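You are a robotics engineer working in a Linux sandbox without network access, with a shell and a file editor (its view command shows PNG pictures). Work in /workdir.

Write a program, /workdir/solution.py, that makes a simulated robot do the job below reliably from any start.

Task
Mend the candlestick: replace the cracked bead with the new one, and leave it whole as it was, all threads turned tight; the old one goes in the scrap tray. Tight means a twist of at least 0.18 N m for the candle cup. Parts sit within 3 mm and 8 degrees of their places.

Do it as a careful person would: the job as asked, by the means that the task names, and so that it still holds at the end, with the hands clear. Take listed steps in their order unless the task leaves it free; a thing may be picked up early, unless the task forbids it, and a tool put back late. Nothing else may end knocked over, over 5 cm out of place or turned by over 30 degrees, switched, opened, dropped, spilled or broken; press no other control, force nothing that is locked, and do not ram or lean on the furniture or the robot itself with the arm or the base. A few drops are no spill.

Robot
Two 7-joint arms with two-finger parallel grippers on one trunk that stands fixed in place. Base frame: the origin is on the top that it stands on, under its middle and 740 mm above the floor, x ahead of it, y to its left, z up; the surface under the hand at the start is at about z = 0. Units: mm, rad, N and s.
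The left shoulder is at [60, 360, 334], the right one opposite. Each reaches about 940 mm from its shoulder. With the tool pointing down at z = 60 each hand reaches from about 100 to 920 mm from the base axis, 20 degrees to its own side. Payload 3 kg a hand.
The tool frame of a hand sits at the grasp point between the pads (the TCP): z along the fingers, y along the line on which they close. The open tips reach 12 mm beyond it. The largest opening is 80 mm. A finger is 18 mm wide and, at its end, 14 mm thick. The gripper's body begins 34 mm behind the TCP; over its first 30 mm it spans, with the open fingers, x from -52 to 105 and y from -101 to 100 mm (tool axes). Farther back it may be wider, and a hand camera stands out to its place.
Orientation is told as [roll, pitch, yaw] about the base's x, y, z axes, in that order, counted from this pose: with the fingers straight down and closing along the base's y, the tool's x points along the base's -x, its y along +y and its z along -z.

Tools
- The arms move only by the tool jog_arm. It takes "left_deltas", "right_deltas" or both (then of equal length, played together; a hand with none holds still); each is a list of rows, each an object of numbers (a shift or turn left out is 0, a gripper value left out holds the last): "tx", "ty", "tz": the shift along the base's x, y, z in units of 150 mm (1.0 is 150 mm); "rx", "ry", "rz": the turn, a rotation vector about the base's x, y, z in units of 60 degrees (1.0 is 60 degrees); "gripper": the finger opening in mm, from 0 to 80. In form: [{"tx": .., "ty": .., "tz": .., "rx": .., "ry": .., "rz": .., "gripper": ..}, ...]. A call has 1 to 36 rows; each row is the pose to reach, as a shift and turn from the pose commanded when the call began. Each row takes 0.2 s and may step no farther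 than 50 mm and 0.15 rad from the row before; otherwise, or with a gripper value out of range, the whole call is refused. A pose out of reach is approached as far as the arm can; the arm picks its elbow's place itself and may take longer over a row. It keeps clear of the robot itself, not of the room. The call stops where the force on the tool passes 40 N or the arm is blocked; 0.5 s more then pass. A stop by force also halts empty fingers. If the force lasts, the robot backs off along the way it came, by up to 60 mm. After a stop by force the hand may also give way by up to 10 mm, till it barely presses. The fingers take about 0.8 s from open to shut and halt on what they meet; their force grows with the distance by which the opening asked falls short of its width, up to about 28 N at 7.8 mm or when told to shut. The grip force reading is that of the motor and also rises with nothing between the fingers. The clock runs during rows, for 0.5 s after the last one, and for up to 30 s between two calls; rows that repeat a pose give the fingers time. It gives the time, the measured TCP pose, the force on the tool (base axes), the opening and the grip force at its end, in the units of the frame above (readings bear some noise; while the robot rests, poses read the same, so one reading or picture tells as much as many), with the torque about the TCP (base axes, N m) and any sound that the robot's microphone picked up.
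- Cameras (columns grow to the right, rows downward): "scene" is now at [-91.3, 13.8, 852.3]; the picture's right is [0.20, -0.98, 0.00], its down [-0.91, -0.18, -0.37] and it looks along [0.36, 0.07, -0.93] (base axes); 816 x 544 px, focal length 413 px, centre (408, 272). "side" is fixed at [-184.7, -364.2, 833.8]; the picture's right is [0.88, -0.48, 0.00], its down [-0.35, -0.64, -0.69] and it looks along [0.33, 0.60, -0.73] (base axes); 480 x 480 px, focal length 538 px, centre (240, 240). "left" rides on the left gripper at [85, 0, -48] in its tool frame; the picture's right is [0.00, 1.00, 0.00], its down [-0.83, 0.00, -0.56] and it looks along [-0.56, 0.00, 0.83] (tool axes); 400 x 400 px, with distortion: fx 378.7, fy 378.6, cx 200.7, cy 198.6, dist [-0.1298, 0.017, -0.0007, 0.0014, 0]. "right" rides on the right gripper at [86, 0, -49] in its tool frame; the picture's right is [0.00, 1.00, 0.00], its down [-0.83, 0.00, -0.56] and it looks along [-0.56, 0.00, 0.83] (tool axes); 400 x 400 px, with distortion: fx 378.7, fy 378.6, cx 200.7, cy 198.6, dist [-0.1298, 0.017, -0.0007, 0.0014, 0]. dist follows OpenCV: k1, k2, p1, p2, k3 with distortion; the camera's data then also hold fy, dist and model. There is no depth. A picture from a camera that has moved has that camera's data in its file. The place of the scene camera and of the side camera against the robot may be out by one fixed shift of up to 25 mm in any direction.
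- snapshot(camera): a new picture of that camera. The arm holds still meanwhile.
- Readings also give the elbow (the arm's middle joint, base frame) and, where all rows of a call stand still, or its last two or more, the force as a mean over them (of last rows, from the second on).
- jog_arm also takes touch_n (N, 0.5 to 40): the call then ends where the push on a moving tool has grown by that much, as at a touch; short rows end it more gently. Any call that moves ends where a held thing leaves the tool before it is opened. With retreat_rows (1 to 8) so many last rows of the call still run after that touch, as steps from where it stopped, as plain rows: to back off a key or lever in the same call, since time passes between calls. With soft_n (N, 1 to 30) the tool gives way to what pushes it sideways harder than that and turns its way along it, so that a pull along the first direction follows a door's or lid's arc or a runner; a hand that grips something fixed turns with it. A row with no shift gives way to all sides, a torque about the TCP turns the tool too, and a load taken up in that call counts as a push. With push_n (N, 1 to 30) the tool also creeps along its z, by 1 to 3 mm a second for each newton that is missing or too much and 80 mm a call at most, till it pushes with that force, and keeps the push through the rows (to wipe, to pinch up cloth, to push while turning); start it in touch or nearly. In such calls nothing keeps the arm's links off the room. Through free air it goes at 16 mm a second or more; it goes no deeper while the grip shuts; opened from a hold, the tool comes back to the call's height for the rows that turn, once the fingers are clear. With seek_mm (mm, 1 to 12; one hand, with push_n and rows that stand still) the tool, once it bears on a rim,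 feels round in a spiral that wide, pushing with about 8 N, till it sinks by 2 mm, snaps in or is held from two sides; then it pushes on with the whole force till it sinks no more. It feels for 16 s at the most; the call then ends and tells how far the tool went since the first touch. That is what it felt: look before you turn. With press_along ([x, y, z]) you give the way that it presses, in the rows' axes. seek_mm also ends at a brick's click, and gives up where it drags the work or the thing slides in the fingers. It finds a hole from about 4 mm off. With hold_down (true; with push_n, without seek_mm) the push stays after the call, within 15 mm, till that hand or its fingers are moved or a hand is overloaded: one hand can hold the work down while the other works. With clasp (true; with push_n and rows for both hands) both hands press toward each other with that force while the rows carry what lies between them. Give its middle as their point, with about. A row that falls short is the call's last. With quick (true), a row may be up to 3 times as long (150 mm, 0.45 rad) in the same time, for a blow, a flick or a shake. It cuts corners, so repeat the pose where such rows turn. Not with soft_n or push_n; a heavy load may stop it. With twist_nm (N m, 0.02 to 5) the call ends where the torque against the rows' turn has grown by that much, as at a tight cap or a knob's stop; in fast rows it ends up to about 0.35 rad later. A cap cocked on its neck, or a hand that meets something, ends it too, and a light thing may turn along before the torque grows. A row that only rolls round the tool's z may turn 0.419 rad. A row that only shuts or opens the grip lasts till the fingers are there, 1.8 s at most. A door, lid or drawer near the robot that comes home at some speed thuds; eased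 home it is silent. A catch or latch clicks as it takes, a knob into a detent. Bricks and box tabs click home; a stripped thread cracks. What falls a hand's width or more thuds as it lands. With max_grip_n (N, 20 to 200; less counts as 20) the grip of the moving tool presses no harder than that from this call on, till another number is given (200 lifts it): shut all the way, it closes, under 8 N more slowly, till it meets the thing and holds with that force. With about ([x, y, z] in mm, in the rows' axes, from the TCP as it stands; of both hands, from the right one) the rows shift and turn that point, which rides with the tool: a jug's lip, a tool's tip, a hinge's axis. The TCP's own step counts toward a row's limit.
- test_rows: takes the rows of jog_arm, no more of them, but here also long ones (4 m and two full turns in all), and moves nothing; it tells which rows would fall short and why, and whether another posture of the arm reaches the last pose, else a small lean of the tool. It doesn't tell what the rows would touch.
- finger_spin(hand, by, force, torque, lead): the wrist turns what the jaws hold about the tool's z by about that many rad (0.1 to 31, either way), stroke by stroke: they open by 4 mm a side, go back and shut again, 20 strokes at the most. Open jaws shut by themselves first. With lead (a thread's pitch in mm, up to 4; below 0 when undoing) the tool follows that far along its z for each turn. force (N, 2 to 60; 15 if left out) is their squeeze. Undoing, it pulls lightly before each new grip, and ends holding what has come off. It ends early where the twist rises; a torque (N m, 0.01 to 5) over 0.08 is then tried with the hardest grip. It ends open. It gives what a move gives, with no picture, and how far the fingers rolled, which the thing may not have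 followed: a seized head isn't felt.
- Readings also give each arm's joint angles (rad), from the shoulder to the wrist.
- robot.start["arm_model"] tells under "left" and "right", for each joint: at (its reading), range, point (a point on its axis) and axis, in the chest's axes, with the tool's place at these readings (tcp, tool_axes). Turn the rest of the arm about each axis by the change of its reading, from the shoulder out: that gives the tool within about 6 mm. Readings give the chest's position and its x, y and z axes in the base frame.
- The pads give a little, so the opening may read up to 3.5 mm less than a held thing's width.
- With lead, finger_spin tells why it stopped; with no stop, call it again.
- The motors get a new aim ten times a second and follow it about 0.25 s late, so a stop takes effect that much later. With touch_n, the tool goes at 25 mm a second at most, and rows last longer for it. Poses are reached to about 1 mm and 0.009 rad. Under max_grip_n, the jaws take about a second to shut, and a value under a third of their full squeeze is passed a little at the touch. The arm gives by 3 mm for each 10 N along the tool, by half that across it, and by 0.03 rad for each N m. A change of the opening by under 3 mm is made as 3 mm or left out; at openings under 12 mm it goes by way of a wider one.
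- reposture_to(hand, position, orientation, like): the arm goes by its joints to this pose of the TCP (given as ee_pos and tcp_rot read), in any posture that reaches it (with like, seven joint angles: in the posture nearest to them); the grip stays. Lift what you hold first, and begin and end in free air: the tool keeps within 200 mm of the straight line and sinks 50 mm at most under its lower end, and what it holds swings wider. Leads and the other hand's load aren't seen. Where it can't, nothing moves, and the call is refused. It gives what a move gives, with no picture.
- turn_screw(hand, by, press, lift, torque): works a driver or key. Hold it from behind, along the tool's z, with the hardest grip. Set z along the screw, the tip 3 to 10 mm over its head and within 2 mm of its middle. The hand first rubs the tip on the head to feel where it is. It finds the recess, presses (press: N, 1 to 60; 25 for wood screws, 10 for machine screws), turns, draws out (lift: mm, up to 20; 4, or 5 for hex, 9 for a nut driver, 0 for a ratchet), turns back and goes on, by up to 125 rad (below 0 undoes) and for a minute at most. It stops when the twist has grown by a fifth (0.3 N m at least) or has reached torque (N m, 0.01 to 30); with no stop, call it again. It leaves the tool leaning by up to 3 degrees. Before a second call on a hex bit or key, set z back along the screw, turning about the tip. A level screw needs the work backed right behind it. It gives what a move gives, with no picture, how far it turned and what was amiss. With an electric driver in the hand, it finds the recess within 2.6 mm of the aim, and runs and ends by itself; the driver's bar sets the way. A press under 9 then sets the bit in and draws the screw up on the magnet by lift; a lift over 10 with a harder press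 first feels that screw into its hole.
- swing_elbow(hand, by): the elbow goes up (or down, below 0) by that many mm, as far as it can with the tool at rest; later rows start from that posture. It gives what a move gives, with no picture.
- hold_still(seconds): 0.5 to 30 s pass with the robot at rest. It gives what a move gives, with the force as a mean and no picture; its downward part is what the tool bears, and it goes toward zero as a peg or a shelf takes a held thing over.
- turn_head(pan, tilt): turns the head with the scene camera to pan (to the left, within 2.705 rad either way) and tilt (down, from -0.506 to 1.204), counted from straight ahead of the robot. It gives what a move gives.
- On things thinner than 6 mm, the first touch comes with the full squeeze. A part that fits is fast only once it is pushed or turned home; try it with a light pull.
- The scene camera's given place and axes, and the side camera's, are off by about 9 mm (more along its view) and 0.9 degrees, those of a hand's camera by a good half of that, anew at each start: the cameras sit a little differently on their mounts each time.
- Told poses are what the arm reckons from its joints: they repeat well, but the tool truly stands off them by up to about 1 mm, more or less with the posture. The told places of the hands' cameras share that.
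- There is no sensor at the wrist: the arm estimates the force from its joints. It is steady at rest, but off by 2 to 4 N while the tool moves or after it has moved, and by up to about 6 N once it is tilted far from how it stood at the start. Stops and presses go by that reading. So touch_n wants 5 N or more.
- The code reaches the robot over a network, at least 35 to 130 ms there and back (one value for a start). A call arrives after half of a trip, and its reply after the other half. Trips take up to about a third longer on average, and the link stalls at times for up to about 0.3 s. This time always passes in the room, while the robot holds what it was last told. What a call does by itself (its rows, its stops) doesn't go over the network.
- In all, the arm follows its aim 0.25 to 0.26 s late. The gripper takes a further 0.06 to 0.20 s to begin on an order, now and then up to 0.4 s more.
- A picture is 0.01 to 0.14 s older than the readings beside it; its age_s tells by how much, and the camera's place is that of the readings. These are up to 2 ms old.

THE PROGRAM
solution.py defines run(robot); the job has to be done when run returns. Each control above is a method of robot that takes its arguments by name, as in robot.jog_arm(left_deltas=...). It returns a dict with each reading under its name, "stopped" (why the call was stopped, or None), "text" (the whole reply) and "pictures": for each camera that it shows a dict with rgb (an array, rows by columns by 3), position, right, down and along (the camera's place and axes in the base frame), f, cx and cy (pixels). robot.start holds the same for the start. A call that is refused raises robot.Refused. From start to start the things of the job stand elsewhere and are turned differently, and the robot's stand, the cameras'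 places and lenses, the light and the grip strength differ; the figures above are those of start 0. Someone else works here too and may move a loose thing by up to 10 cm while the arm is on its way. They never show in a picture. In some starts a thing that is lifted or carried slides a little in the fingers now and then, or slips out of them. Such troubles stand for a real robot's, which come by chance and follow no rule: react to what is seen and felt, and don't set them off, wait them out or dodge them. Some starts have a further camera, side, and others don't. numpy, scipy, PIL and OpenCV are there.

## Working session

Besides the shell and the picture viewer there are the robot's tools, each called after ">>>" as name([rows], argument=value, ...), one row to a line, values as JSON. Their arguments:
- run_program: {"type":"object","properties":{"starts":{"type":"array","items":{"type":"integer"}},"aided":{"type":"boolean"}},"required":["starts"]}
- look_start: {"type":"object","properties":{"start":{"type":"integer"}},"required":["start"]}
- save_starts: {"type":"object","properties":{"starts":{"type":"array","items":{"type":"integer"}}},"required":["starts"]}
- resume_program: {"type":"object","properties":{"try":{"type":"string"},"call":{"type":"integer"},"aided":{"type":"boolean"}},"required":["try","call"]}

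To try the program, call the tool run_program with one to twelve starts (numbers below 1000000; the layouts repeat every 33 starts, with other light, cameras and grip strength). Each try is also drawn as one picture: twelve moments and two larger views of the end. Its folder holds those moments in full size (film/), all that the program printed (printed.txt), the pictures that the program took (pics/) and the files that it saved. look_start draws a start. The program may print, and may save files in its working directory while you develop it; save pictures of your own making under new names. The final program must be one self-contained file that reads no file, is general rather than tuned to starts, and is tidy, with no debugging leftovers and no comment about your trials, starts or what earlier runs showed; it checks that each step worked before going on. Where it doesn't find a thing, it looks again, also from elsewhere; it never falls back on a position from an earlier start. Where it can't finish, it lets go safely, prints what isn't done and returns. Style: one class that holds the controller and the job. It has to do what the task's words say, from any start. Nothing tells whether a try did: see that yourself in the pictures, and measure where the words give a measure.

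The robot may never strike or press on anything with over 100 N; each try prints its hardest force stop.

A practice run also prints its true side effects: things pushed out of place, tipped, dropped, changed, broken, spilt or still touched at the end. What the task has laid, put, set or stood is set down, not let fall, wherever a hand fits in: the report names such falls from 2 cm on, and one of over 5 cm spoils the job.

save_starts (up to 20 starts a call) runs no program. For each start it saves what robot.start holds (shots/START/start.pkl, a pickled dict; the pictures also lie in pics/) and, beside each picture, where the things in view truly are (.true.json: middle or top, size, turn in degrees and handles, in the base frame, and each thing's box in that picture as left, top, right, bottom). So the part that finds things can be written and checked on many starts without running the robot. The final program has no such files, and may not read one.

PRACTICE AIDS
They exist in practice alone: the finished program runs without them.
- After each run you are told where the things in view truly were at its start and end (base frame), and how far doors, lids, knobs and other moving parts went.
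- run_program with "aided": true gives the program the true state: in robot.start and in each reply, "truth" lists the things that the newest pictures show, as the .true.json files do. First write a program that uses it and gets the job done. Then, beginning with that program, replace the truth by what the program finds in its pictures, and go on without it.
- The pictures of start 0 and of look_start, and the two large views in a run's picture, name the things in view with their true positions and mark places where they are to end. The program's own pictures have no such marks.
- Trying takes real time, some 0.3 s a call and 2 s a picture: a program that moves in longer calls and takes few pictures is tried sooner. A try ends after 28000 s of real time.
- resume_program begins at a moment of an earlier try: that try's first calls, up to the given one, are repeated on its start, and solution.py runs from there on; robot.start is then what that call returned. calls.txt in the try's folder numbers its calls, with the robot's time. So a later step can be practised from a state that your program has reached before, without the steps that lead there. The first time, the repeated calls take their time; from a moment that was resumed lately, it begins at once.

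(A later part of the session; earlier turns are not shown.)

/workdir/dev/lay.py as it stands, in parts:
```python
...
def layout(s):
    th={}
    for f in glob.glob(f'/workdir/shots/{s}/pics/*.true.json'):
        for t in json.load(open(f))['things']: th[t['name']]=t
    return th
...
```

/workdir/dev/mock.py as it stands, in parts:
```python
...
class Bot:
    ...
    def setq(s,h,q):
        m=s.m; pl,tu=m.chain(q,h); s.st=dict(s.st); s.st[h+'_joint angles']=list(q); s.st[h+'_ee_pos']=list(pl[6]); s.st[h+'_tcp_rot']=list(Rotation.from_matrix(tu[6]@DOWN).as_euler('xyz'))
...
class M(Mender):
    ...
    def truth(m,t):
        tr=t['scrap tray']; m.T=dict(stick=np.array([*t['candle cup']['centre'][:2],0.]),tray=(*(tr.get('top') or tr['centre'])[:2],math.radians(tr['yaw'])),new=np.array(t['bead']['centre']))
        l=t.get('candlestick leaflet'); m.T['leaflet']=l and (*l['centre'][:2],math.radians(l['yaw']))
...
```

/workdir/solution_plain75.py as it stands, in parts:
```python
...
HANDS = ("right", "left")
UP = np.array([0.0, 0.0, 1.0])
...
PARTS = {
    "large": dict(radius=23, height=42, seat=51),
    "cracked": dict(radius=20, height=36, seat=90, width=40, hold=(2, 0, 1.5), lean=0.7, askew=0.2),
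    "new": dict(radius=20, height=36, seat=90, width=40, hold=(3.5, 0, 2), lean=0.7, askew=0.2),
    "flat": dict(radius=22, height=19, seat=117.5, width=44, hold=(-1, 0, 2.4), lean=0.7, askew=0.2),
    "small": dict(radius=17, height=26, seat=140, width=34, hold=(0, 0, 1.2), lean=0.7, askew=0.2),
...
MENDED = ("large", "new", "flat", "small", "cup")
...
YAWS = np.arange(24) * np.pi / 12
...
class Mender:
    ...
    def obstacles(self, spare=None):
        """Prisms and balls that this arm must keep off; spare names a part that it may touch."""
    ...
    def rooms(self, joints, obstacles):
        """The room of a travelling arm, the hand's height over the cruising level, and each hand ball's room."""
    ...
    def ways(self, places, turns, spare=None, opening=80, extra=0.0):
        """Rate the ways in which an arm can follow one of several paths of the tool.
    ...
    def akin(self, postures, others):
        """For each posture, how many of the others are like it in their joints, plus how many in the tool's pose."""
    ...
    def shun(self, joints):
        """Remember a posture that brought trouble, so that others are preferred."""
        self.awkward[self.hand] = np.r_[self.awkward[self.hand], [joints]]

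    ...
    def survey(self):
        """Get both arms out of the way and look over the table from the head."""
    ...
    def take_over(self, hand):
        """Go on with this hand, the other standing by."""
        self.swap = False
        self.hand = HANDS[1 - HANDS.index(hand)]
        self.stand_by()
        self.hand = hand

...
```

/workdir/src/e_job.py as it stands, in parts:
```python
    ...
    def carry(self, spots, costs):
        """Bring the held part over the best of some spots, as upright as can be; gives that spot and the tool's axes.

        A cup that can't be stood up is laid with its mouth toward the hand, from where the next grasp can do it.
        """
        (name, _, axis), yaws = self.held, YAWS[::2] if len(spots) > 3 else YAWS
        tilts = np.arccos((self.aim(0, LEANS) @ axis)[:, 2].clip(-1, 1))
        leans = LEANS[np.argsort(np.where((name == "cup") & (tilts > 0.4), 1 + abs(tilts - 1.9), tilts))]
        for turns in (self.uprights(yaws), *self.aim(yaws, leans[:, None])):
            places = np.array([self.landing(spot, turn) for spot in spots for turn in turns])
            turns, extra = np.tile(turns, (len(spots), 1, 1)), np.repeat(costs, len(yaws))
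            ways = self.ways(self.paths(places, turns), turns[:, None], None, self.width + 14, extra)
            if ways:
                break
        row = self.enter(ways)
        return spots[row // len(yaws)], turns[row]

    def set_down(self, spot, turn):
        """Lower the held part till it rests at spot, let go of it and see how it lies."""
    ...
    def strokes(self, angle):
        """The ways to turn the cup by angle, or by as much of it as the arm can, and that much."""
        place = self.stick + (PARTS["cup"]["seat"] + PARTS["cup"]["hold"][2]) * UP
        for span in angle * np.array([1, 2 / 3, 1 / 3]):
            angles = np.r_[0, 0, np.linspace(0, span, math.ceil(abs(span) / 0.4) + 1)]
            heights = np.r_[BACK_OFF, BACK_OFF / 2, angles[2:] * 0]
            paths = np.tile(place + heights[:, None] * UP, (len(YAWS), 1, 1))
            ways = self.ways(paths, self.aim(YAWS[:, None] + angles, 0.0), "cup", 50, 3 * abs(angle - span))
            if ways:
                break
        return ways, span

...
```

>>> run_program(starts=[272,268], aided=true)

```text
start 272: the program ran to its end; ended at 1435 s after 917 calls; force stops 0; side effects: none; picture: runs/076_start272/film.png
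truly, at the start (base frame, mm): candlestick foot middle [164.0, 241.0, 81.0], turned -118.0 degrees; large bead middle [164.0, 241.0, 51.0], turned -118.0 degrees; bead middle [91.0, 43.0, 18.0], turned 16.0 degrees; flat bead middle [164.0, 241.0, 117.0], turned -118.0 degrees; small bead middle [164.0, 241.0, 140.0], turned -118.0 degrees; candle cup middle [164.0, 241.0, 173.0], turned -118.0 degrees; cracked bead middle [164.0, 241.0, 90.0], turned -118.0 degrees; scrap tray top [179.0, -139.0, 4.0], turned 116.0 degrees; candlestick leaflet middle [475.0, 83.0, 133.0], turned -78.0 degrees
truly, at the end (base frame, mm): candlestick foot middle [169.0, 243.0, 81.0], turned -116.0 degrees; large bead middle [169.0, 243.0, 51.0], turned -115.0 degrees; bead middle [169.0, 243.0, 90.0], turned -13.0 degrees; flat bead middle [169.0, 242.0, 118.0], turned -143.0 degrees; small bead middle [169.0, 242.0, 140.0], turned -122.0 degrees; candle cup middle [169.0, 243.0, 176.0], turned -86.0 degrees; cracked bead middle [178.0, -139.0, 22.0], turned -40.0 degrees; scrap tray top [179.0, -139.0, 4.0], turned 116.0 degrees
1 Trouble: the flat bead didn't go down the rod.
11 Trouble: the right arm has no clear way there.
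9 Trouble: the left arm has too few views of the candlestick.
3 Trouble: the candlestick isn't where it was.
1 Trouble: can't find the candlestick.
1 Not done: the cup isn't tight.

start 268: the program ran to its end; ended at 665 s after 415 calls; force stops 0; side effects: none; picture: runs/076_start268/film.png
truly, at the start (base frame, mm): candlestick foot middle [184.0, 111.0, 81.0], turned -17.0 degrees; large bead middle [184.0, 111.0, 51.0], turned -17.0 degrees; bead middle [155.0, -8.0, 18.0], turned 24.0 degrees; flat bead middle [184.0, 111.0, 117.0], turned -17.0 degrees; small bead middle [184.0, 111.0, 140.0], turned -17.0 degrees; candle cup middle [184.0, 111.0, 173.0], turned -17.0 degrees; cracked bead middle [184.0, 111.0, 90.0], turned -17.0 degrees; scrap tray top [154.0, -183.0, 4.0], turned 67.0 degrees; candlestick leaflet middle [403.0, 108.0, 133.0], turned -102.0 degrees
truly, at the end (base frame, mm): candlestick foot middle [178.0, 121.0, 81.0], turned -35.0 degrees; large bead middle [178.0, 121.0, 51.0], turned -35.0 degrees; bead middle [178.0, 121.0, 90.0], turned 123.0 degrees; flat bead middle [179.0, 121.0, 117.0], turned -29.0 degrees; small bead middle [178.0, 121.0, 140.0], turned -42.0 degrees; candle cup middle [178.0, 121.0, 173.0], turned 70.0 degrees; cracked bead middle [152.0, -184.0, 22.0], turned -75.0 degrees; scrap tray top [154.0, -183.0, 4.0], turned 67.0 degrees
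4 Trouble: the candle cup didn't go down the rod.
1 The candlestick is mended.
```

```bash
cd /workdir; cp solution_plain75.py solution.py; for d in runs/076_*; do echo == $d; grep -E "wound|push_n" $d/log.txt | tail -34 | sed -E 's/ \[-?[0-9.]+(, -?[0-9.]+){6}\]//' | cut -c1-235; done
```

```text
== runs/076_start268
      [25] jog_arm {'push_n': 14.0} p[184.6, 111.6, 174.7] yaw -1.72 F[-1.3, -6.2, 14.4] M[-0.11, 0.03, 0.19] op 29.7 None  foot [185, 111, 81] y-17 t0 cup [185, 112, 173] y35 t0
      [35] jog_arm {'push_n': 13.902} p[184.7, 111.7, 175.1] yaw -1.84 F[1.9, -5.3, 12.2] M[0.31, 0.23, 0.13] op 29.7 None  foot [185, 111, 81] y-16 t0 cup [184, 111, 174] y-146 t0
      [45] jog_arm {'push_n': 13.86} p[184.8, 112.1, 175.3] yaw -1.84 F[2.3, -3.7, 14.0] M[-0.1, 0.15, 0.1] op 29.7 None  foot [185, 111, 81] y-16 t0 cup [185, 111, 174] y33 t0
      [55] jog_arm {'push_n': 13.818} p[184.9, 112.0, 175.8] yaw -1.83 F[3.9, -5.7, 13.5] M[0.17, 0.28, 0.24] op 29.4 None  foot [185, 112, 81] y-16 t0 cup [185, 112, 174] y-147 t0
      [65] jog_arm {'push_n': 14.0} p[185.2, 112.3, 176.2] yaw -1.84 F[2.8, -5.4, 14.9] M[-0.05, 0.26, 0.04] op 29.4 None  foot [185, 112, 81] y-15 t0 cup [185, 112, 175] y32 t0
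      [75] jog_arm {'push_n': 13.775999999999998} p[185.1, 112.5, 176.7] yaw -1.83 F[2.0, -4.2, 13.7] M[-0.01, 0.15, 0.13] op 29.4 None  foot [185, 112, 81] y-15 t0 cup [185, 112, 175] y-148 t0
      [85] jog_arm {'push_n': 13.692} p[184.9, 112.8, 177.8] yaw -1.31 F[0.5, -5.3, 13.8] M[0.24, 0.19, 0.05] op 29.7 None  foot [185, 112, 81] y-15 t0 cup [185, 113, 176] y31 t0
      [95] jog_arm {'push_n': 13.818} p[185.5, 112.6, 177.3] yaw -1.31 F[3.8, -6.2, 12.8] M[0.06, 0.08, 0.08] op 29.7 None  foot [185, 112, 81] y-15 t0 cup [185, 113, 176] y-149 t0
      [332] jog_arm {'push_n': 13.902} p[184.3, 113.3, 176.7] yaw 0.00 F[-1.6, -5.5, 12.4] M[-0.29, 0.0, 0.08] op 29.7 None  foot [184, 113, 81] y-16 t0 cup [184, 113, 175] y-59 t0
   wound 3.14 twists () M [0.1, 0.1, -0.1] rel 317.0
      [343] jog_arm {'push_n': 14.0} p[183.6, 114.9, 176.6] yaw 1.31 F[-0.1, -7.2, 13.5] M[0.0, -0.1, 0.06] op 29.4 None  foot [184, 115, 82] y-16 t1 cup [184, 116, 176] y121 t1
   wound 6.28 twists () M [0.06, 0.06, 0.04] rel 137.0
      [354] jog_arm {'push_n': 13.818} p[182.7, 114.7, 175.6] yaw 1.31 F[1.9, -5.3, 11.9] M[-0.12, 0.16, 0.19] op 29.4 None  foot [183, 115, 81] y-16 t1 cup [183, 116, 175] y-59 t1
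   wound 9.42 twists () M [0.16, 0.16, 0.03] rel 317.0
      [365] jog_arm {'push_n': 13.902} p[183.0, 115.1, 175.2] yaw 1.31 F[0.4, -6.2, 11.2] M[0.08, -0.11, 0.13] op 29.4 None  foot [183, 115, 81] y-17 t1 cup [183, 116, 174] y120 t1
   wound 12.57 twists () M [0.14, 0.14, -0.05] rel 137.0
      [376] jog_arm {'push_n': 13.775999999999998} p[182.6, 116.4, 175.1] yaw 1.31 F[0.3, -6.0, 14.6] M[-0.17, 0.05, 0.09] op 29.4 None  foot [182, 116, 82] y-18 t1 cup [183, 117, 174] y-60 t1
   wound 15.71 twists () M [0.1, 0.1, -0.02] rel 318.0
      [387] jog_arm {'push_n': 13.565999999999999} p[179.9, 117.0, 174.3] yaw 1.31 F[-2.4, -3.9, 11.8] M[0.21, 0.26, 0.04] op 29.4 None  foot [179, 118, 81] y-23 t0 cup [180, 118, 173] y120 t0
   wound 18.85 twists () M [-0.01, -0.01, 0.03] rel 143.0
      [397] jog_arm {'push_n': 13.65} p[178.4, 119.2, 174.1] yaw 0.87 F[0.4, -4.1, 14.5] M[-0.07, 0.12, 0.3] op 29.4 None  foot [178, 119, 81] y-25 t0 cup [178, 119, 173] y95 t0
   wound 19.30 twists (0.21) M [0.09, 0.09, -0.01] rel 120.0
      [407] jog_arm {'push_n': 13.734} p[177.8, 121.3, 173.7] yaw 0.09 F[2.2, -3.0, 14.2] M[0.03, 0.02, 0.48] op 29.4 None  foot [178, 121, 81] y-35 t0 cup [178, 121, 173] y70 t0
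   wound 19.75 twists (0.37) M [0.1, -0.05, 0] rel 105.0
== runs/076_start272
      [27] jog_arm {'push_n': 11.592} p[166.0, 241.6, 175.8] yaw 2.73 F[-3.7, -3.4, 8.7] M[-0.43, -0.08, 0.0] op 29.4 None  foot [165, 241, 81] y-117 t0 cup [166, 242, 173] y-67 t0
      [36] jog_arm {'push_n': 11.256} p[165.9, 241.1, 175.5] yaw 2.88 F[-1.9, -2.0, 10.8] M[-0.31, 0.08, 0.01] op 29.4 None  foot [166, 241, 81] y-117 t0 cup [166, 241, 173] y-7 t0
      [45] jog_arm {'push_n': 11.34} p[166.3, 241.2, 175.9] yaw 2.88 F[-1.4, -2.0, 7.6] M[-0.27, 0.0, -0.05] op 29.7 None  foot [166, 241, 81] y-117 t0 cup [166, 241, 173] y53 t0
      [54] jog_arm {'push_n': 11.256} p[166.2, 241.7, 175.9] yaw 2.88 F[-3.4, -3.4, 13.2] M[-0.36, 0.18, 0.16] op 29.7 None  foot [166, 241, 81] y-116 t0 cup [166, 242, 174] y113 t0
      [63] jog_arm {'push_n': 11.297999999999998} p[166.1, 241.6, 176.1] yaw 2.88 F[-2.8, -4.0, 13.8] M[-0.32, -0.11, -0.01] op 29.4 None  foot [166, 241, 81] y-116 t0 cup [166, 242, 174] y172 t0
      [72] jog_arm {'push_n': 11.633999999999999} p[166.7, 241.7, 176.2] yaw 2.88 F[-6.0, -2.8, 11.7] M[-0.49, -0.25, 0.05] op 29.7 None  foot [166, 242, 81] y-116 t0 cup [166, 242, 174] y-128 t0
      [81] jog_arm {'push_n': 11.382} p[167.0, 241.9, 176.6] yaw 2.88 F[-2.6, -4.1, 11.5] M[-0.43, 0.09, 0.05] op 29.7 None  foot [166, 242, 81] y-116 t0 cup [166, 242, 174] y-68 t0
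      [90] jog_arm {'push_n': 11.34} p[167.1, 242.1, 176.9] yaw 2.88 F[-3.9, -5.6, 12.1] M[-0.09, -0.05, 0.03] op 29.4 None  foot [167, 242, 81] y-116 t0 cup [167, 242, 174] y-8 t0
      [99] jog_arm {'push_n': 11.34} p[167.0, 241.8, 176.9] yaw 2.88 F[-3.2, -3.2, 11.2] M[-0.41, 0.06, -0.01] op 29.7 None  foot [167, 242, 81] y-116 t0 cup [167, 242, 174] y52 t0
      [108] jog_arm {'push_n': 11.256} p[167.1, 242.1, 177.0] yaw 2.88 F[-3.5, -4.2, 11.0] M[-0.32, 0.03, 0.06] op 29.7 None  foot [167, 242, 81] y-116 t0 cup [167, 242, 175] y112 t0
      [117] jog_arm {'push_n': 11.172} p[168.0, 241.8, 177.1] yaw 2.88 F[-3.7, -3.8, 9.5] M[-0.2, -0.14, 0.21] op 29.4 None  foot [167, 242, 81] y-116 t0 cup [167, 242, 175] y172 t0
      [126] jog_arm {'push_n': 11.34} p[168.0, 242.2, 177.6] yaw 2.88 F[-3.6, -4.6, 13.3] M[-0.09, 0.02, 0.09] op 29.7 None  foot [168, 242, 81] y-116 t0 cup [168, 242, 175] y-128 t0
      [135] jog_arm {'push_n': 11.129999999999999} p[168.3, 242.1, 177.7] yaw 2.88 F[-2.0, -4.5, 9.4] M[-0.01, 0.0, 0.02] op 29.7 None  foot [168, 242, 81] y-116 t0 cup [168, 242, 175] y-68 t0
      [144] jog_arm {'push_n': 11.549999999999999} p[169.2, 242.4, 178.0] yaw 2.88 F[-4.1, -2.9, 9.9] M[-0.23, -0.17, -0.05] op 29.4 None  foot [168, 242, 81] y-115 t0 cup [168, 243, 175] y-8 t0
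      [153] jog_arm {'push_n': 11.592} p[168.9, 242.5, 177.8] yaw -2.88 F[-4.2, -3.2, 10.1] M[-0.35, -0.27, 0.07] op 29.7 None  foot [169, 242, 81] y-115 t0 cup [169, 242, 175] y112 t0
      [163] jog_arm {'push_n': 11.256} p[169.0, 242.4, 178.4] yaw -2.88 F[-3.9, -6.3, 13.8] M[0.04, -0.13, 0.16] op 29.7 None  foot [169, 242, 81] y-115 t0 cup [169, 243, 176] y-128 t0
      [173] jog_arm {'push_n': 11.424} p[169.3, 242.6, 178.6] yaw -2.88 F[-2.8, -1.0, 13.6] M[-0.05, -0.08, 0.01] op 29.7 None  foot [169, 242, 81] y-115 t0 cup [169, 243, 176] y-8 t0
   wound 0.00 twists () M [0.01, 0.03, 0] rel 90.0
      [746] jog_arm {'push_n': 11.592} p[169.6, 242.0, 178.5] yaw 1.31 F[-4.2, -5.0, 9.4] M[-0.03, -0.07, -0.09] op 29.7 None  foot [169, 243, 81] y-115 t0 cup [170, 243, 176] y-85 t0
   wound 1.05 twists () M [-0.07, -0.07, -0.25] rel 30.0
```

```bash
cd /workdir; cmp solution.py solution_plain75.py && echo restored; L=runs/076_start272/log.txt; grep -nE "^\[|^Trouble" $L | awk -F: '$1>0' | sed -n '30,130p' | cut -c1-110; grep REFUSED $L | sed -E 's/.*REFUSED//; s/[0-9.-]+/N/g' | sort | uniq -c | sort -rn | head -5
```

```text
restored
234:[232] t=359 cpu=28 scrap () right
239:[235] t=362 cpu=28 scrap () right
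250:[243] t=371 cpu=30 pick (new) right
256:[246] t=376 cpu=32 pick (new) right
264:[254] t=389 cpu=34 thread () right
274:[264] t=403 cpu=35 pick (flat) right
282:[272] t=415 cpu=37 thread () right
289:[275] t=417 cpu=38 park () right
300:[284] t=429 cpu=41 pick (flat) right
307:[291] t=441 cpu=42 thread () right
315:Trouble: the flat bead didn't go down the rod.
316:[299] t=450 cpu=44 thread () right
327:[310] t=464 cpu=45 pick (small) right
335:[319] t=480 cpu=48 thread () right
346:[330] t=494 cpu=50 pick (cup) right
354:[338] t=508 cpu=53 thread () right
361:[341] t=511 cpu=55 park () right
372:[352] t=528 cpu=59 pick (cup) right
379:[359] t=541 cpu=61 thread () right
389:[368] t=551 cpu=63 tighten () right
436:Trouble: the right arm has no clear way there.
437:[413] t=600 cpu=71 stand_by () right
440:[424] t=626 cpu=75 calibrate () left
445:Trouble: the left arm has too few views of the candlestick.
446:[428] t=630 cpu=76 stand_by () left
449:[430] t=634 cpu=76 tighten () right
496:Trouble: the right arm has no clear way there.
497:[485] t=700 cpu=86 stand_by () right
500:[493] t=718 cpu=87 calibrate () left
505:Trouble: the left arm has too few views of the candlestick.
506:[497] t=724 cpu=88 stand_by () left
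509:[500] t=730 cpu=88 tighten () right
516:[506] t=740 cpu=89 tighten () right
574:Trouble: the right arm has no clear way there.
575:[566] t=797 cpu=92 stand_by () right
578:[572] t=810 cpu=93 calibrate () left
585:Trouble: the left arm has too few views of the candlestick.
586:[576] t=814 cpu=94 stand_by () left
590:[578] t=817 cpu=94 tighten () right
605:Trouble: the right arm has no clear way there.
606:[601] t=872 cpu=120 stand_by () right
611:[608] t=889 cpu=123 calibrate () left
616:Trouble: the left arm has too few views of the candlestick.
617:[612] t=894 cpu=124 stand_by () left
620:[615] t=899 cpu=124 tighten () right
637:Trouble: the right arm has no clear way there.
638:[637] t=950 cpu=148 stand_by () right
642:Trouble: the right arm has no clear way there.
643:[640] t=968 cpu=161 stand_by () right
648:[647] t=986 cpu=164 calibrate () left
655:Trouble: the left arm has too few views of the candlestick.
656:[651] t=990 cpu=165 stand_by () left
659:[653] t=994 cpu=165 tighten () right
667:Trouble: the candlestick isn't where it was.
668:[658] t=1001 cpu=167 search (stick) right
671:[659] t=1001 cpu=167 tighten () right
677:Trouble: the candlestick isn't where it was.
678:[662] t=1006 cpu=168 search (stick) right
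681:[663] t=1006 cpu=168 stand_by () right
686:[668] t=1016 cpu=169 tighten () right
692:Trouble: the candlestick isn't where it was.
693:[678] t=1043 cpu=176 search (stick) right
696:[679] t=1043 cpu=177 stand_by () right
700:Trouble: the right arm has no clear way there.
701:[682] t=1060 cpu=189 stand_by () right
705:Trouble: the right arm has no clear way there.
706:[685] t=1077 cpu=203 stand_by () right
709:[692] t=1093 cpu=206 search (stick) left
712:[693] t=1093 cpu=206 stand_by () left
743:Trouble: can't find the candlestick.
744:[721] t=1133 cpu=209 search (stick) left
747:[722] t=1133 cpu=210 stand_by () left
752:[727] t=1142 cpu=210 calibrate () left
757:Trouble: the left arm has too few views of the candlestick.
758:[731] t=1149 cpu=211 stand_by () left
761:[734] t=1156 cpu=211 tighten () right
771:[749] t=1181 cpu=213 tighten () right
809:Trouble: the right arm has no clear way there.
810:[791] t=1235 cpu=226 stand_by () right
816:[800] t=1252 cpu=227 calibrate () left
824:Trouble: the left arm has too few views of the candlestick.
825:[804] t=1257 cpu=228 stand_by () left
829:[806] t=1262 cpu=228 tighten () right
851:Trouble: the right arm has no clear way there.
852:[833] t=1314 cpu=250 stand_by () right
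855:[842] t=1331 cpu=252 calibrate () left
860:Trouble: the left arm has too few views of the candlestick.
861:[845] t=1335 cpu=253 stand_by () left
865:[848] t=1341 cpu=253 tighten () right
913:Trouble: the right arm has no clear way there.
914:[903] t=1410 cpu=264 stand_by () right
917:[910] t=1424 cpu=265 calibrate () left
921:Trouble: the left arm has too few views of the candlestick.
922:[914] t=1429 cpu=265 stand_by () left
     88  it found no way there; nothing moved
```

```bash
cd /workdir; L=runs/076_start272/log.txt; n=$(grep -n "tighten" $L | head -1 | cut -d: -f1); sed -n "$((n-4)),$((n+45))p" $L | cut -c1-260
```

```text
   stick [170.16, 242.91, 0.0] top [169.4, 243.21, 140.0] true [169, 242, 81] y-115 t0 [168, 242, 140] y-121 t0
      [365] jog_arm {'touch_n': 12} p[169.2, 242.6, 177.4] yaw 1.84 F[-1.6, -2.1, 5.6] M[-0.22, 0.09, 0.19] op 29.7  None 
      [368] picture 57 right
      fit [0.02, 0.18, 4.1, 0.12, -0.07, -0.1, 0.25, 0.33, -0.58, -0.94, 0.12, -0.33, -0.69] support [0.99, 1.0, 1.0, 1.0, 1.0, 0.99]
[368] t=551 cpu=63 tighten () right
      [369] reposture_to REFUSED it found no way there; nothing moved
      hop False from [1.14, 0.3, 0.27, 1.94, -0.1, 0.91, -0.38] to [1.17, 0.31, 0.23, 1.93, -0.09, 0.91, -1.95] got  room 4 27
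      route 2
      [372] reposture_to REFUSED it found no way there; nothing moved
      hop False from [1.1, 0.21, 0.3, 1.97, -0.09, 0.92, -1.25] to [1.17, 0.31, 0.23, 1.93, -0.09, 0.91, -1.95] got  room 4 27
      route 2
      [375] reposture_to REFUSED it found no way there; nothing moved
      hop False from [1.04, 0.23, 0.34, 2.02, -0.1, 0.9, -1.62] to [1.17, 0.31, 0.23, 1.93, -0.09, 0.91, -1.95] got  room 4 27
      [377] reposture_to REFUSED it found no way there; nothing moved
      hop False from [1.01, 0.16, 0.33, 2.05, -0.07, 0.94, -1.67] to [0.69, 0.4, 0.76, 1.93, -0.33, 0.95, -1.79] got  room 4 27
      route 2
      [380] reposture_to REFUSED it found no way there; nothing moved
      hop False from [0.76, 0.18, 0.65, 2.0, -0.2, 0.97, -1.74] to [0.69, 0.4, 0.76, 1.93, -0.33, 0.95, -1.79] got  room 4 27
      route 2
      [383] reposture_to REFUSED it found no way there; nothing moved
      hop False from [0.72, 0.25, 0.61, 1.9, -0.23, 1.08, -1.85] to [0.69, 0.4, 0.76, 1.93, -0.33, 0.95, -1.79] got  room 4 27
      [386] reposture_to REFUSED it found no way there; nothing moved
      hop False from [1.18, 0.26, 0.14, 1.94, -0.04, 0.99, -2.0] to [1.76, 0.32, -0.4, 1.93, 0.15, 0.92, -2.12] got  room 4 27
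      route 2
      [389] reposture_to REFUSED it found no way there; nothing moved
      hop False from [1.42, 0.1, -0.09, 1.95, 0.05, 0.97, -2.07] to [1.76, 0.32, -0.4, 1.93, 0.15, 0.92, -2.12] got  room 4 27
      route 2
      [392] reposture_to REFUSED it found no way there; nothing moved
      hop False from [1.51, 0.18, -0.38, 1.96, 0.09, 0.93, -2.11] to [1.76, 0.32, -0.4, 1.93, 0.15, 0.92, -2.12] got  room 4 27
      route 2
      [396] reposture_to REFUSED it found no way there; nothing moved
      hop False from [0.5, 0.42, 0.76, 1.81, -0.36, 1.07, -1.75] to [0.34, 0.69, 1.22, 1.89, -0.73, 1.1, -1.55] got  room 4 27
      route 2
      [399] reposture_to REFUSED it found no way there; nothing moved
      hop False from [0.16, 0.52, 1.06, 1.83, -0.52, 1.1, -1.7] to [0.34, 0.69, 1.22, 1.89, -0.73, 1.1, -1.55] got  room 4 27
      route 2
      [402] reposture_to REFUSED it found no way there; nothing moved
      hop False from [0.25, 0.57, 1.14, 1.79, -0.72, 1.12, -1.67] to [0.34, 0.69, 1.22, 1.89, -0.73, 1.1, -1.55] got  room 4 27
      route 2
      hop True from [0.23, 0.54, 1.17, 1.75, -0.67, 1.17, -1.7] to [0.17, 1.11, 1.57, 1.79, -1.28, 1.42, -1.51] got [0.17, 1.05, 1.53, 1.8, -1.23, 1.36, -1.52] room 34 73
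      [405] reposture_to REFUSED it found no way there; nothing moved
      hop False from [0.17, 1.05, 1.53, 1.8, -1.23, 1.36, -1.52] to [0.25, 1.34, 1.66, 1.83, -1.32, 1.59, -1.31] got  room 4 27
      route 2
      hop True from [0.08, 1.04, 1.56, 1.86, -1.22, 1.35, -1.55] to [0.16, 1.19, 1.71, 1.87, -1.27, 1.55, -1.43] got [0.15, 1.12, 1.68, 1.87, -1.23, 1.5, -1.44] room 27 57
      [408] reposture_to REFUSED it found no way there; nothing moved
      hop False from [0.15, 1.12, 1.68, 1.87, -1.23, 1.5, -1.44] to [0.25, 1.34, 1.66, 1.83, -1.32, 1.59, -1.31] got  room 4 27
      route 2
      hop True from [0.05, 1.12, 1.72, 1.98, -1.21, 1.48, -1.42] to [0.16, 1.23, 1.76, 1.91, -1.27, 1.54, -1.35] got [0.15, 1.16, 1.73, 1.91, -1.21, 1.48, -1.37] room 20 43
      [411] reposture_to REFUSED it found no way there; nothing moved
      hop False from [0.15, 1.16, 1.73, 1.91, -1.21, 1.48, -1.37] to [0.25, 1.34, 1.66, 1.83, -1.32, 1.59, -1.31] got  room 4 27
```

```bash
cd /workdir; python - <<'E'
p='src/e_job.py'
s=open(p).read()
a='''        """The ways to turn the cup by angle, or by as much of it as the arm can, and that much."""
        place = self.stick + (PARTS["cup"]["seat"] + PARTS["cup"]["hold"][2]) * UP
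'''
b='''            if ways:
                break
        return ways, span
'''
assert s.count(a)==1 and s.count(b)==1
s=s.replace(a,'''        """The ways to turn the cup by angle, or by as much of it as the arm can without trouble, and that much."""
        place = self.stick + (PARTS["cup"]["seat"] + PARTS["cup"]["hold"][2]) * UP
        choices = []
''').replace(b,'''            if ways:
                choices.append((ways[0][0], ways, span))
                if self.akin(ways[0][2][None], self.awkward[self.hand]) < 0.5:
                    break
        return min(choices, key=first, default=(0, [], angle))[1:]
''')
open(p,'w').write(s)
E
cat src/*.py > /tmp/new.py; awk 'length>120' /tmp/new.py | wc -l; cd dev; cat > t58.py <<'E'
from mock import *
b=Bot(8); m=b.m=M(b); m.truth(layout(8)); m.n=8; m.spots=[]
for h in HANDS: b.setq(h,np.array(b.st[h+'_joint angles']))
m.now=b.st; m.run_=None; m.survey(); m.take_over('right'); m.stick=np.array([170.16,242.91,0]); m.stack=list(MENDED); m.loose={}
b.setq('right',np.array([1.14,0.3,0.27,1.94,-0.1,0.91,-0.38])); m.now=b.st
def show():
    w,s=m.strokes(-np.pi); print('span',round(s,2),'yaws',[round(YAWS[r],2) for r in dict.fromkeys(x[1] for x in w)],'best',w[0][2].round(2),round(w[0][0],1),'hand room',m.rooms(w[0][2],m.obstacles())[2:].min().round())
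show()
for q in ([1.17,0.31,0.23,1.93,-0.09,0.91,-1.95],[0.69,0.4,0.76,1.93,-0.33,0.95,-1.79],[1.76,0.32,-0.4,1.93,0.15,0.92,-2.12],[0.34,0.69,1.22,1.89,-0.73,1.1,-1.55],[0.25,1.34,1.66,1.83,-1.32,1.59,-1.31]):
    m.shun(np.array(q)); show()
E
(timeout 50 python t58.py; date) & timeout 50 python mock.py 0 | cut -c1-150; wait
```

```text
0
span -2.09 yaws [np.float64(3.4)] best [ 1.17  0.3   0.24  1.94 -0.09  0.91 -1.95] 8.6 hand room 6.0
span -1.05 yaws [np.float64(2.62), np.float64(2.88), np.float64(2.36), np.float64(3.14), np.float64(3.4)] best [ 0.84  0.35  0.59  1.93 -0.24  0.93 -1.07] 8.6 hand room 35.0
span -1.05 yaws [np.float64(2.62), np.float64(2.88), np.float64(2.36), np.float64(3.14), np.float64(3.4)] best [ 1.39  0.3  -0.    1.94  0.    0.91 -1.23] 8.7 hand room 35.0
span -1.05 yaws [np.float64(2.62), np.float64(2.88), np.float64(2.36), np.float64(3.14), np.float64(3.4)] best [ 1.39  0.3  -0.    1.94  0.    0.91 -1.23] 8.8 hand room 35.0
span -1.05 yaws [np.float64(2.62), np.float64(2.88), np.float64(2.36), np.float64(3.14), np.float64(3.4)] best [ 1.39  0.3  -0.    1.94  0.    0.91 -1.23] 8.8 hand room 35.0
span -1.05 yaws [np.float64(2.62), np.float64(2.88), np.float64(2.36), np.float64(3.14), np.float64(3.4)] best [ 1.39  0.3  -0.    1.94  0.    0.91 -1.23] 8.8 hand room 35.0
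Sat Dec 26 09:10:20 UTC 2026
0 OK [265. 124.] [ 84. 128.] r calls 310 path 52 flips 0 limit 0 tr 0 21s parks 3 [(240, 0), (330, -90), (330, -210), (172, -121)] 
```

```bash
cd /workdir; cp /tmp/new.py solution.py; cp solution.py solution_plain77.py; diff solution.py solution_plain75.py
```

```text
1391c1391
<         """The ways to turn the cup by angle, or by as much of it as the arm can without trouble, and that much."""
---
>         """The ways to turn the cup by angle, or by as much of it as the arm can, and that much."""
1393d1392
<         choices = []
1400,1403c1399,1400
<                 choices.append((ways[0][0], ways, span))
<                 if self.akin(ways[0][2][None], self.awkward[self.hand]) < 0.5:
<                     break
<         return min(choices, key=first, default=(0, [], angle))[1:]
---
>                 break
>         return ways, span
```

>>> run_program(starts=[305,276,277,278,279])

```text
start 305: the program ran to its end; ended at 908 s after 577 calls; force stops 0; side effects: none; picture: runs/077_start305/film.png
truly, at the start (base frame, mm): candlestick foot middle [164.0, 241.0, 81.0], turned -118.0 degrees; large bead middle [164.0, 241.0, 51.0], turned -118.0 degrees; bead middle [91.0, 43.0, 18.0], turned 16.0 degrees; flat bead middle [164.0, 241.0, 117.0], turned -118.0 degrees; small bead middle [164.0, 241.0, 140.0], turned -118.0 degrees; candle cup middle [164.0, 241.0, 173.0], turned -118.0 degrees; cracked bead middle [164.0, 241.0, 90.0], turned -118.0 degrees; scrap tray top [179.0, -139.0, 4.0], turned 116.0 degrees; candlestick leaflet middle [475.0, 83.0, 133.0], turned -78.0 degrees
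truly, at the end (base frame, mm): candlestick foot middle [167.0, 253.0, 81.0], turned -141.0 degrees; large bead middle [167.0, 253.0, 51.0], turned -141.0 degrees; bead middle [167.0, 253.0, 90.0], turned -23.0 degrees; flat bead middle [167.0, 253.0, 117.0], turned -136.0 degrees; small bead middle [167.0, 253.0, 140.0], turned -136.0 degrees; candle cup middle [167.0, 253.0, 173.0], turned 54.0 degrees; cracked bead middle [178.0, -139.0, 22.0], turned -42.0 degrees; scrap tray top [179.0, -139.0, 4.0], turned 116.0 degrees
The candlestick is mended.

start 276: the program ran to its end; ended at 543 s after 330 calls; force stops 0; side effects: none; picture: runs/077_start276/film.png
truly, at the start (base frame, mm): candlestick foot middle [169.0, 142.0, 81.0], turned -45.0 degrees; large bead middle [169.0, 142.0, 51.0], turned -45.0 degrees; bead middle [153.0, 13.0, 18.0], turned -72.0 degrees; flat bead middle [169.0, 142.0, 117.0], turned -45.0 degrees; small bead middle [169.0, 142.0, 140.0], turned -45.0 degrees; candle cup middle [169.0, 142.0, 173.0], turned -45.0 degrees; cracked bead middle [169.0, 142.0, 90.0], turned -45.0 degrees; scrap tray top [71.0, -157.0, 4.0], turned -74.0 degrees; candlestick leaflet middle [439.0, 68.0, 133.0], turned -84.0 degrees
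truly, at the end (base frame, mm): candlestick foot middle [171.0, 144.0, 81.0], turned -54.0 degrees; large bead middle [171.0, 144.0, 51.0], turned -54.0 degrees; bead middle [172.0, 144.0, 90.0], turned -97.0 degrees; flat bead middle [171.0, 144.0, 117.0], turned -39.0 degrees; small bead middle [171.0, 144.0, 140.0], turned 6.0 degrees; candle cup middle [171.0, 144.0, 173.0], turned -88.0 degrees; cracked bead middle [72.0, -157.0, 22.0], turned 16.0 degrees; scrap tray top [71.0, -157.0, 4.0], turned -74.0 degrees
The candlestick is mended.

start 277: the program ran to its end; ended at 595 s after 352 calls; force stops 0; side effects: none; picture: runs/077_start277/film.png
truly, at the start (base frame, mm): candlestick foot middle [130.0, 146.0, 81.0], turned -75.0 degrees; large bead middle [130.0, 146.0, 51.0], turned -75.0 degrees; bead middle [181.0, 3.0, 18.0], turned 179.0 degrees; flat bead middle [130.0, 146.0, 117.0], turned -75.0 degrees; small bead middle [130.0, 146.0, 140.0], turned -75.0 degrees; candle cup middle [130.0, 146.0, 173.0], turned -75.0 degrees; cracked bead middle [130.0, 146.0, 90.0], turned -75.0 degrees; scrap tray top [67.0, -167.0, 4.0], turned -99.0 degrees; candlestick leaflet middle [432.0, -40.0, 133.0], turned -70.0 degrees
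truly, at the end (base frame, mm): candlestick foot middle [133.0, 154.0, 81.0], turned -89.0 degrees; large bead middle [133.0, 154.0, 51.0], turned -89.0 degrees; bead middle [132.0, 154.0, 90.0], turned -168.0 degrees; flat bead middle [133.0, 154.0, 117.0], turned 178.0 degrees; small bead middle [133.0, 154.0, 140.0], turned -151.0 degrees; candle cup middle [133.0, 154.0, 173.0], turned 79.0 degrees; cracked bead middle [63.0, -167.0, 22.0], turned -24.0 degrees; scrap tray top [67.0, -167.0, 4.0], turned -99.0 degrees
The candlestick is mended.

start 278: the program ran to its end; ended at 648 s after 404 calls; force stops 0; side effects: none; picture: runs/077_start278/film.png
truly, at the start (base frame, mm): candlestick foot middle [238.0, -16.0, 81.0], turned -75.0 degrees; large bead middle [238.0, -16.0, 51.0], turned -75.0 degrees; bead middle [111.0, 109.0, 18.0], turned -142.0 degrees; flat bead middle [238.0, -16.0, 117.0], turned -75.0 degrees; small bead middle [238.0, -16.0, 140.0], turned -75.0 degrees; candle cup middle [238.0, -16.0, 173.0], turned -75.0 degrees; cracked bead middle [238.0, -16.0, 90.0], turned -75.0 degrees; scrap tray top [74.0, -141.0, 4.0], turned 104.0 degrees; candlestick leaflet middle [474.0, -90.0, 133.0], turned -83.0 degrees
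truly, at the end (base frame, mm): candlestick foot middle [238.0, -16.0, 81.0], turned -93.0 degrees; large bead middle [238.0, -16.0, 51.0], turned -93.0 degrees; bead middle [238.0, -16.0, 90.0], turned 140.0 degrees; flat bead middle [238.0, -17.0, 117.0], turned -152.0 degrees; small bead middle [238.0, -16.0, 140.0], turned 53.0 degrees; candle cup middle [238.0, -16.0, 173.0], turned 2.0 degrees; cracked bead middle [74.0, -139.0, 22.0], turned 47.0 degrees; scrap tray top [74.0, -141.0, 4.0], turned 104.0 degrees
Trouble: the new bead didn't go down the rod.
Trouble: the flat bead didn't go down the rod.
Trouble: the small bead didn't go down the rod.
The candlestick is mended.

start 279: the program ran to its end; ended at 526 s after 330 calls; force stops 0; side effects: none; picture: runs/077_start279/film.png
truly, at the start (base frame, mm): candlestick foot middle [240.0, -79.0, 81.0], turned 134.0 degrees; large bead middle [240.0, -79.0, 51.0], turned 134.0 degrees; bead middle [109.0, 39.0, 18.0], turned -77.0 degrees; flat bead middle [240.0, -79.0, 117.0], turned 134.0 degrees; small bead middle [240.0, -79.0, 140.0], turned 134.0 degrees; candle cup middle [240.0, -79.0, 173.0], turned 134.0 degrees; cracked bead middle [240.0, -79.0, 90.0], turned 134.0 degrees; scrap tray top [85.0, 163.0, 4.0], turned 119.0 degrees
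truly, at the end (base frame, mm): candlestick foot middle [243.0, -82.0, 81.0], turned 130.0 degrees; large bead middle [243.0, -82.0, 51.0], turned 130.0 degrees; bead middle [242.0, -82.0, 90.0], turned -52.0 degrees; flat bead middle [243.0, -83.0, 117.0], turned -156.0 degrees; small bead middle [242.0, -82.0, 140.0], turned 63.0 degrees; candle cup middle [243.0, -82.0, 173.0], turned 27.0 degrees; cracked bead middle [86.0, 162.0, 22.0], turned 16.0 degrees; scrap tray top [85.0, 163.0, 4.0], turned 119.0 degrees
The candlestick is mended.
```

```bash
cd /workdir; cmp solution.py runs/077_start305/solution.py && echo "same as last run"; python -c "import ast;ast.parse(open('solution.py').read())"; grep -cE "open\(|pickle|truth|imwrite|Spy" solution.py; grep -c "^class " solution.py
```

```text
same as last run
0
1
```

View /workdir/runs/077_start305/film.png

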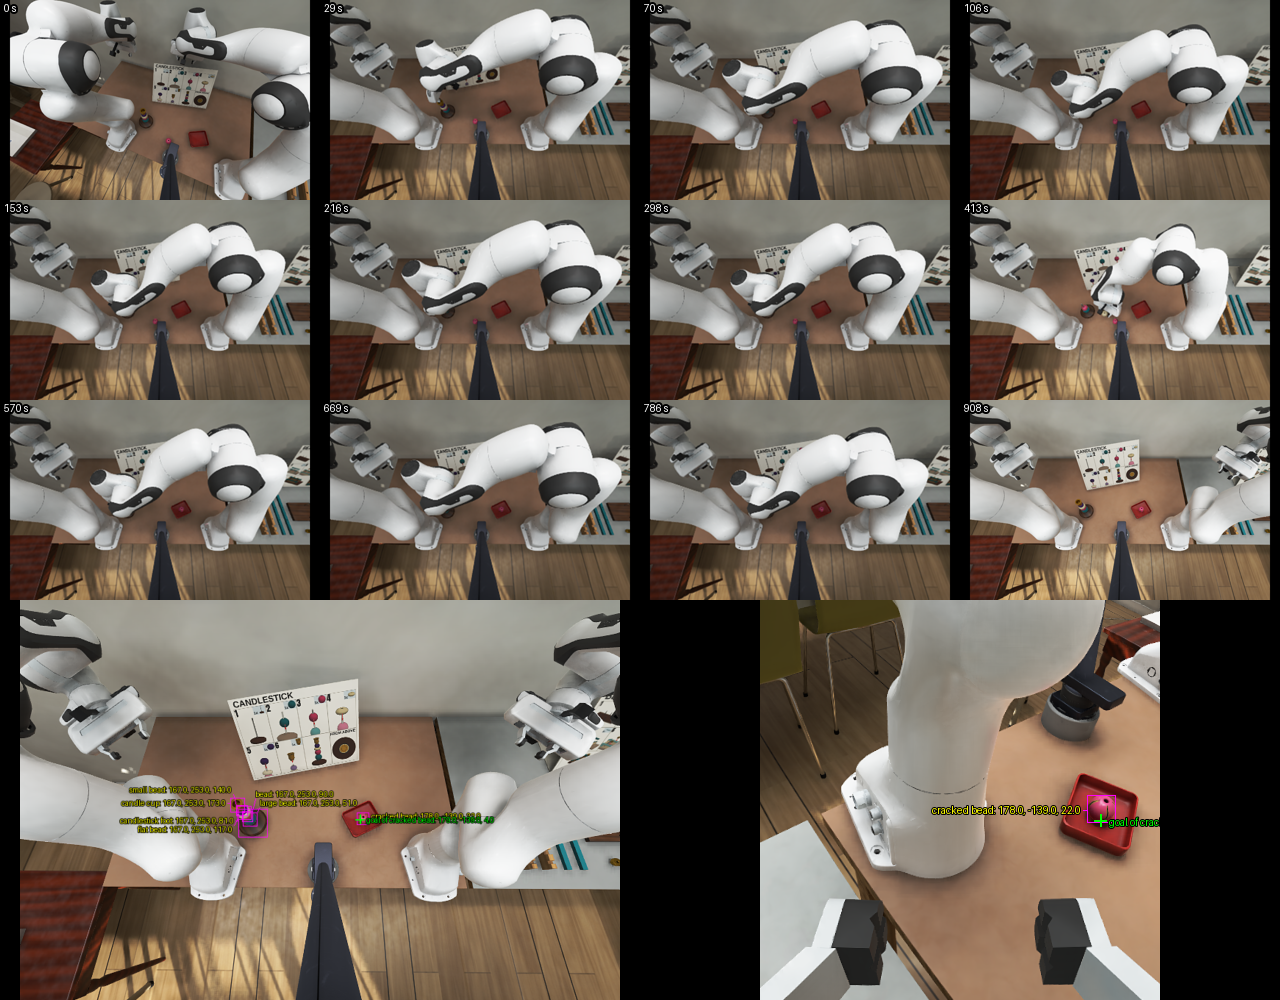

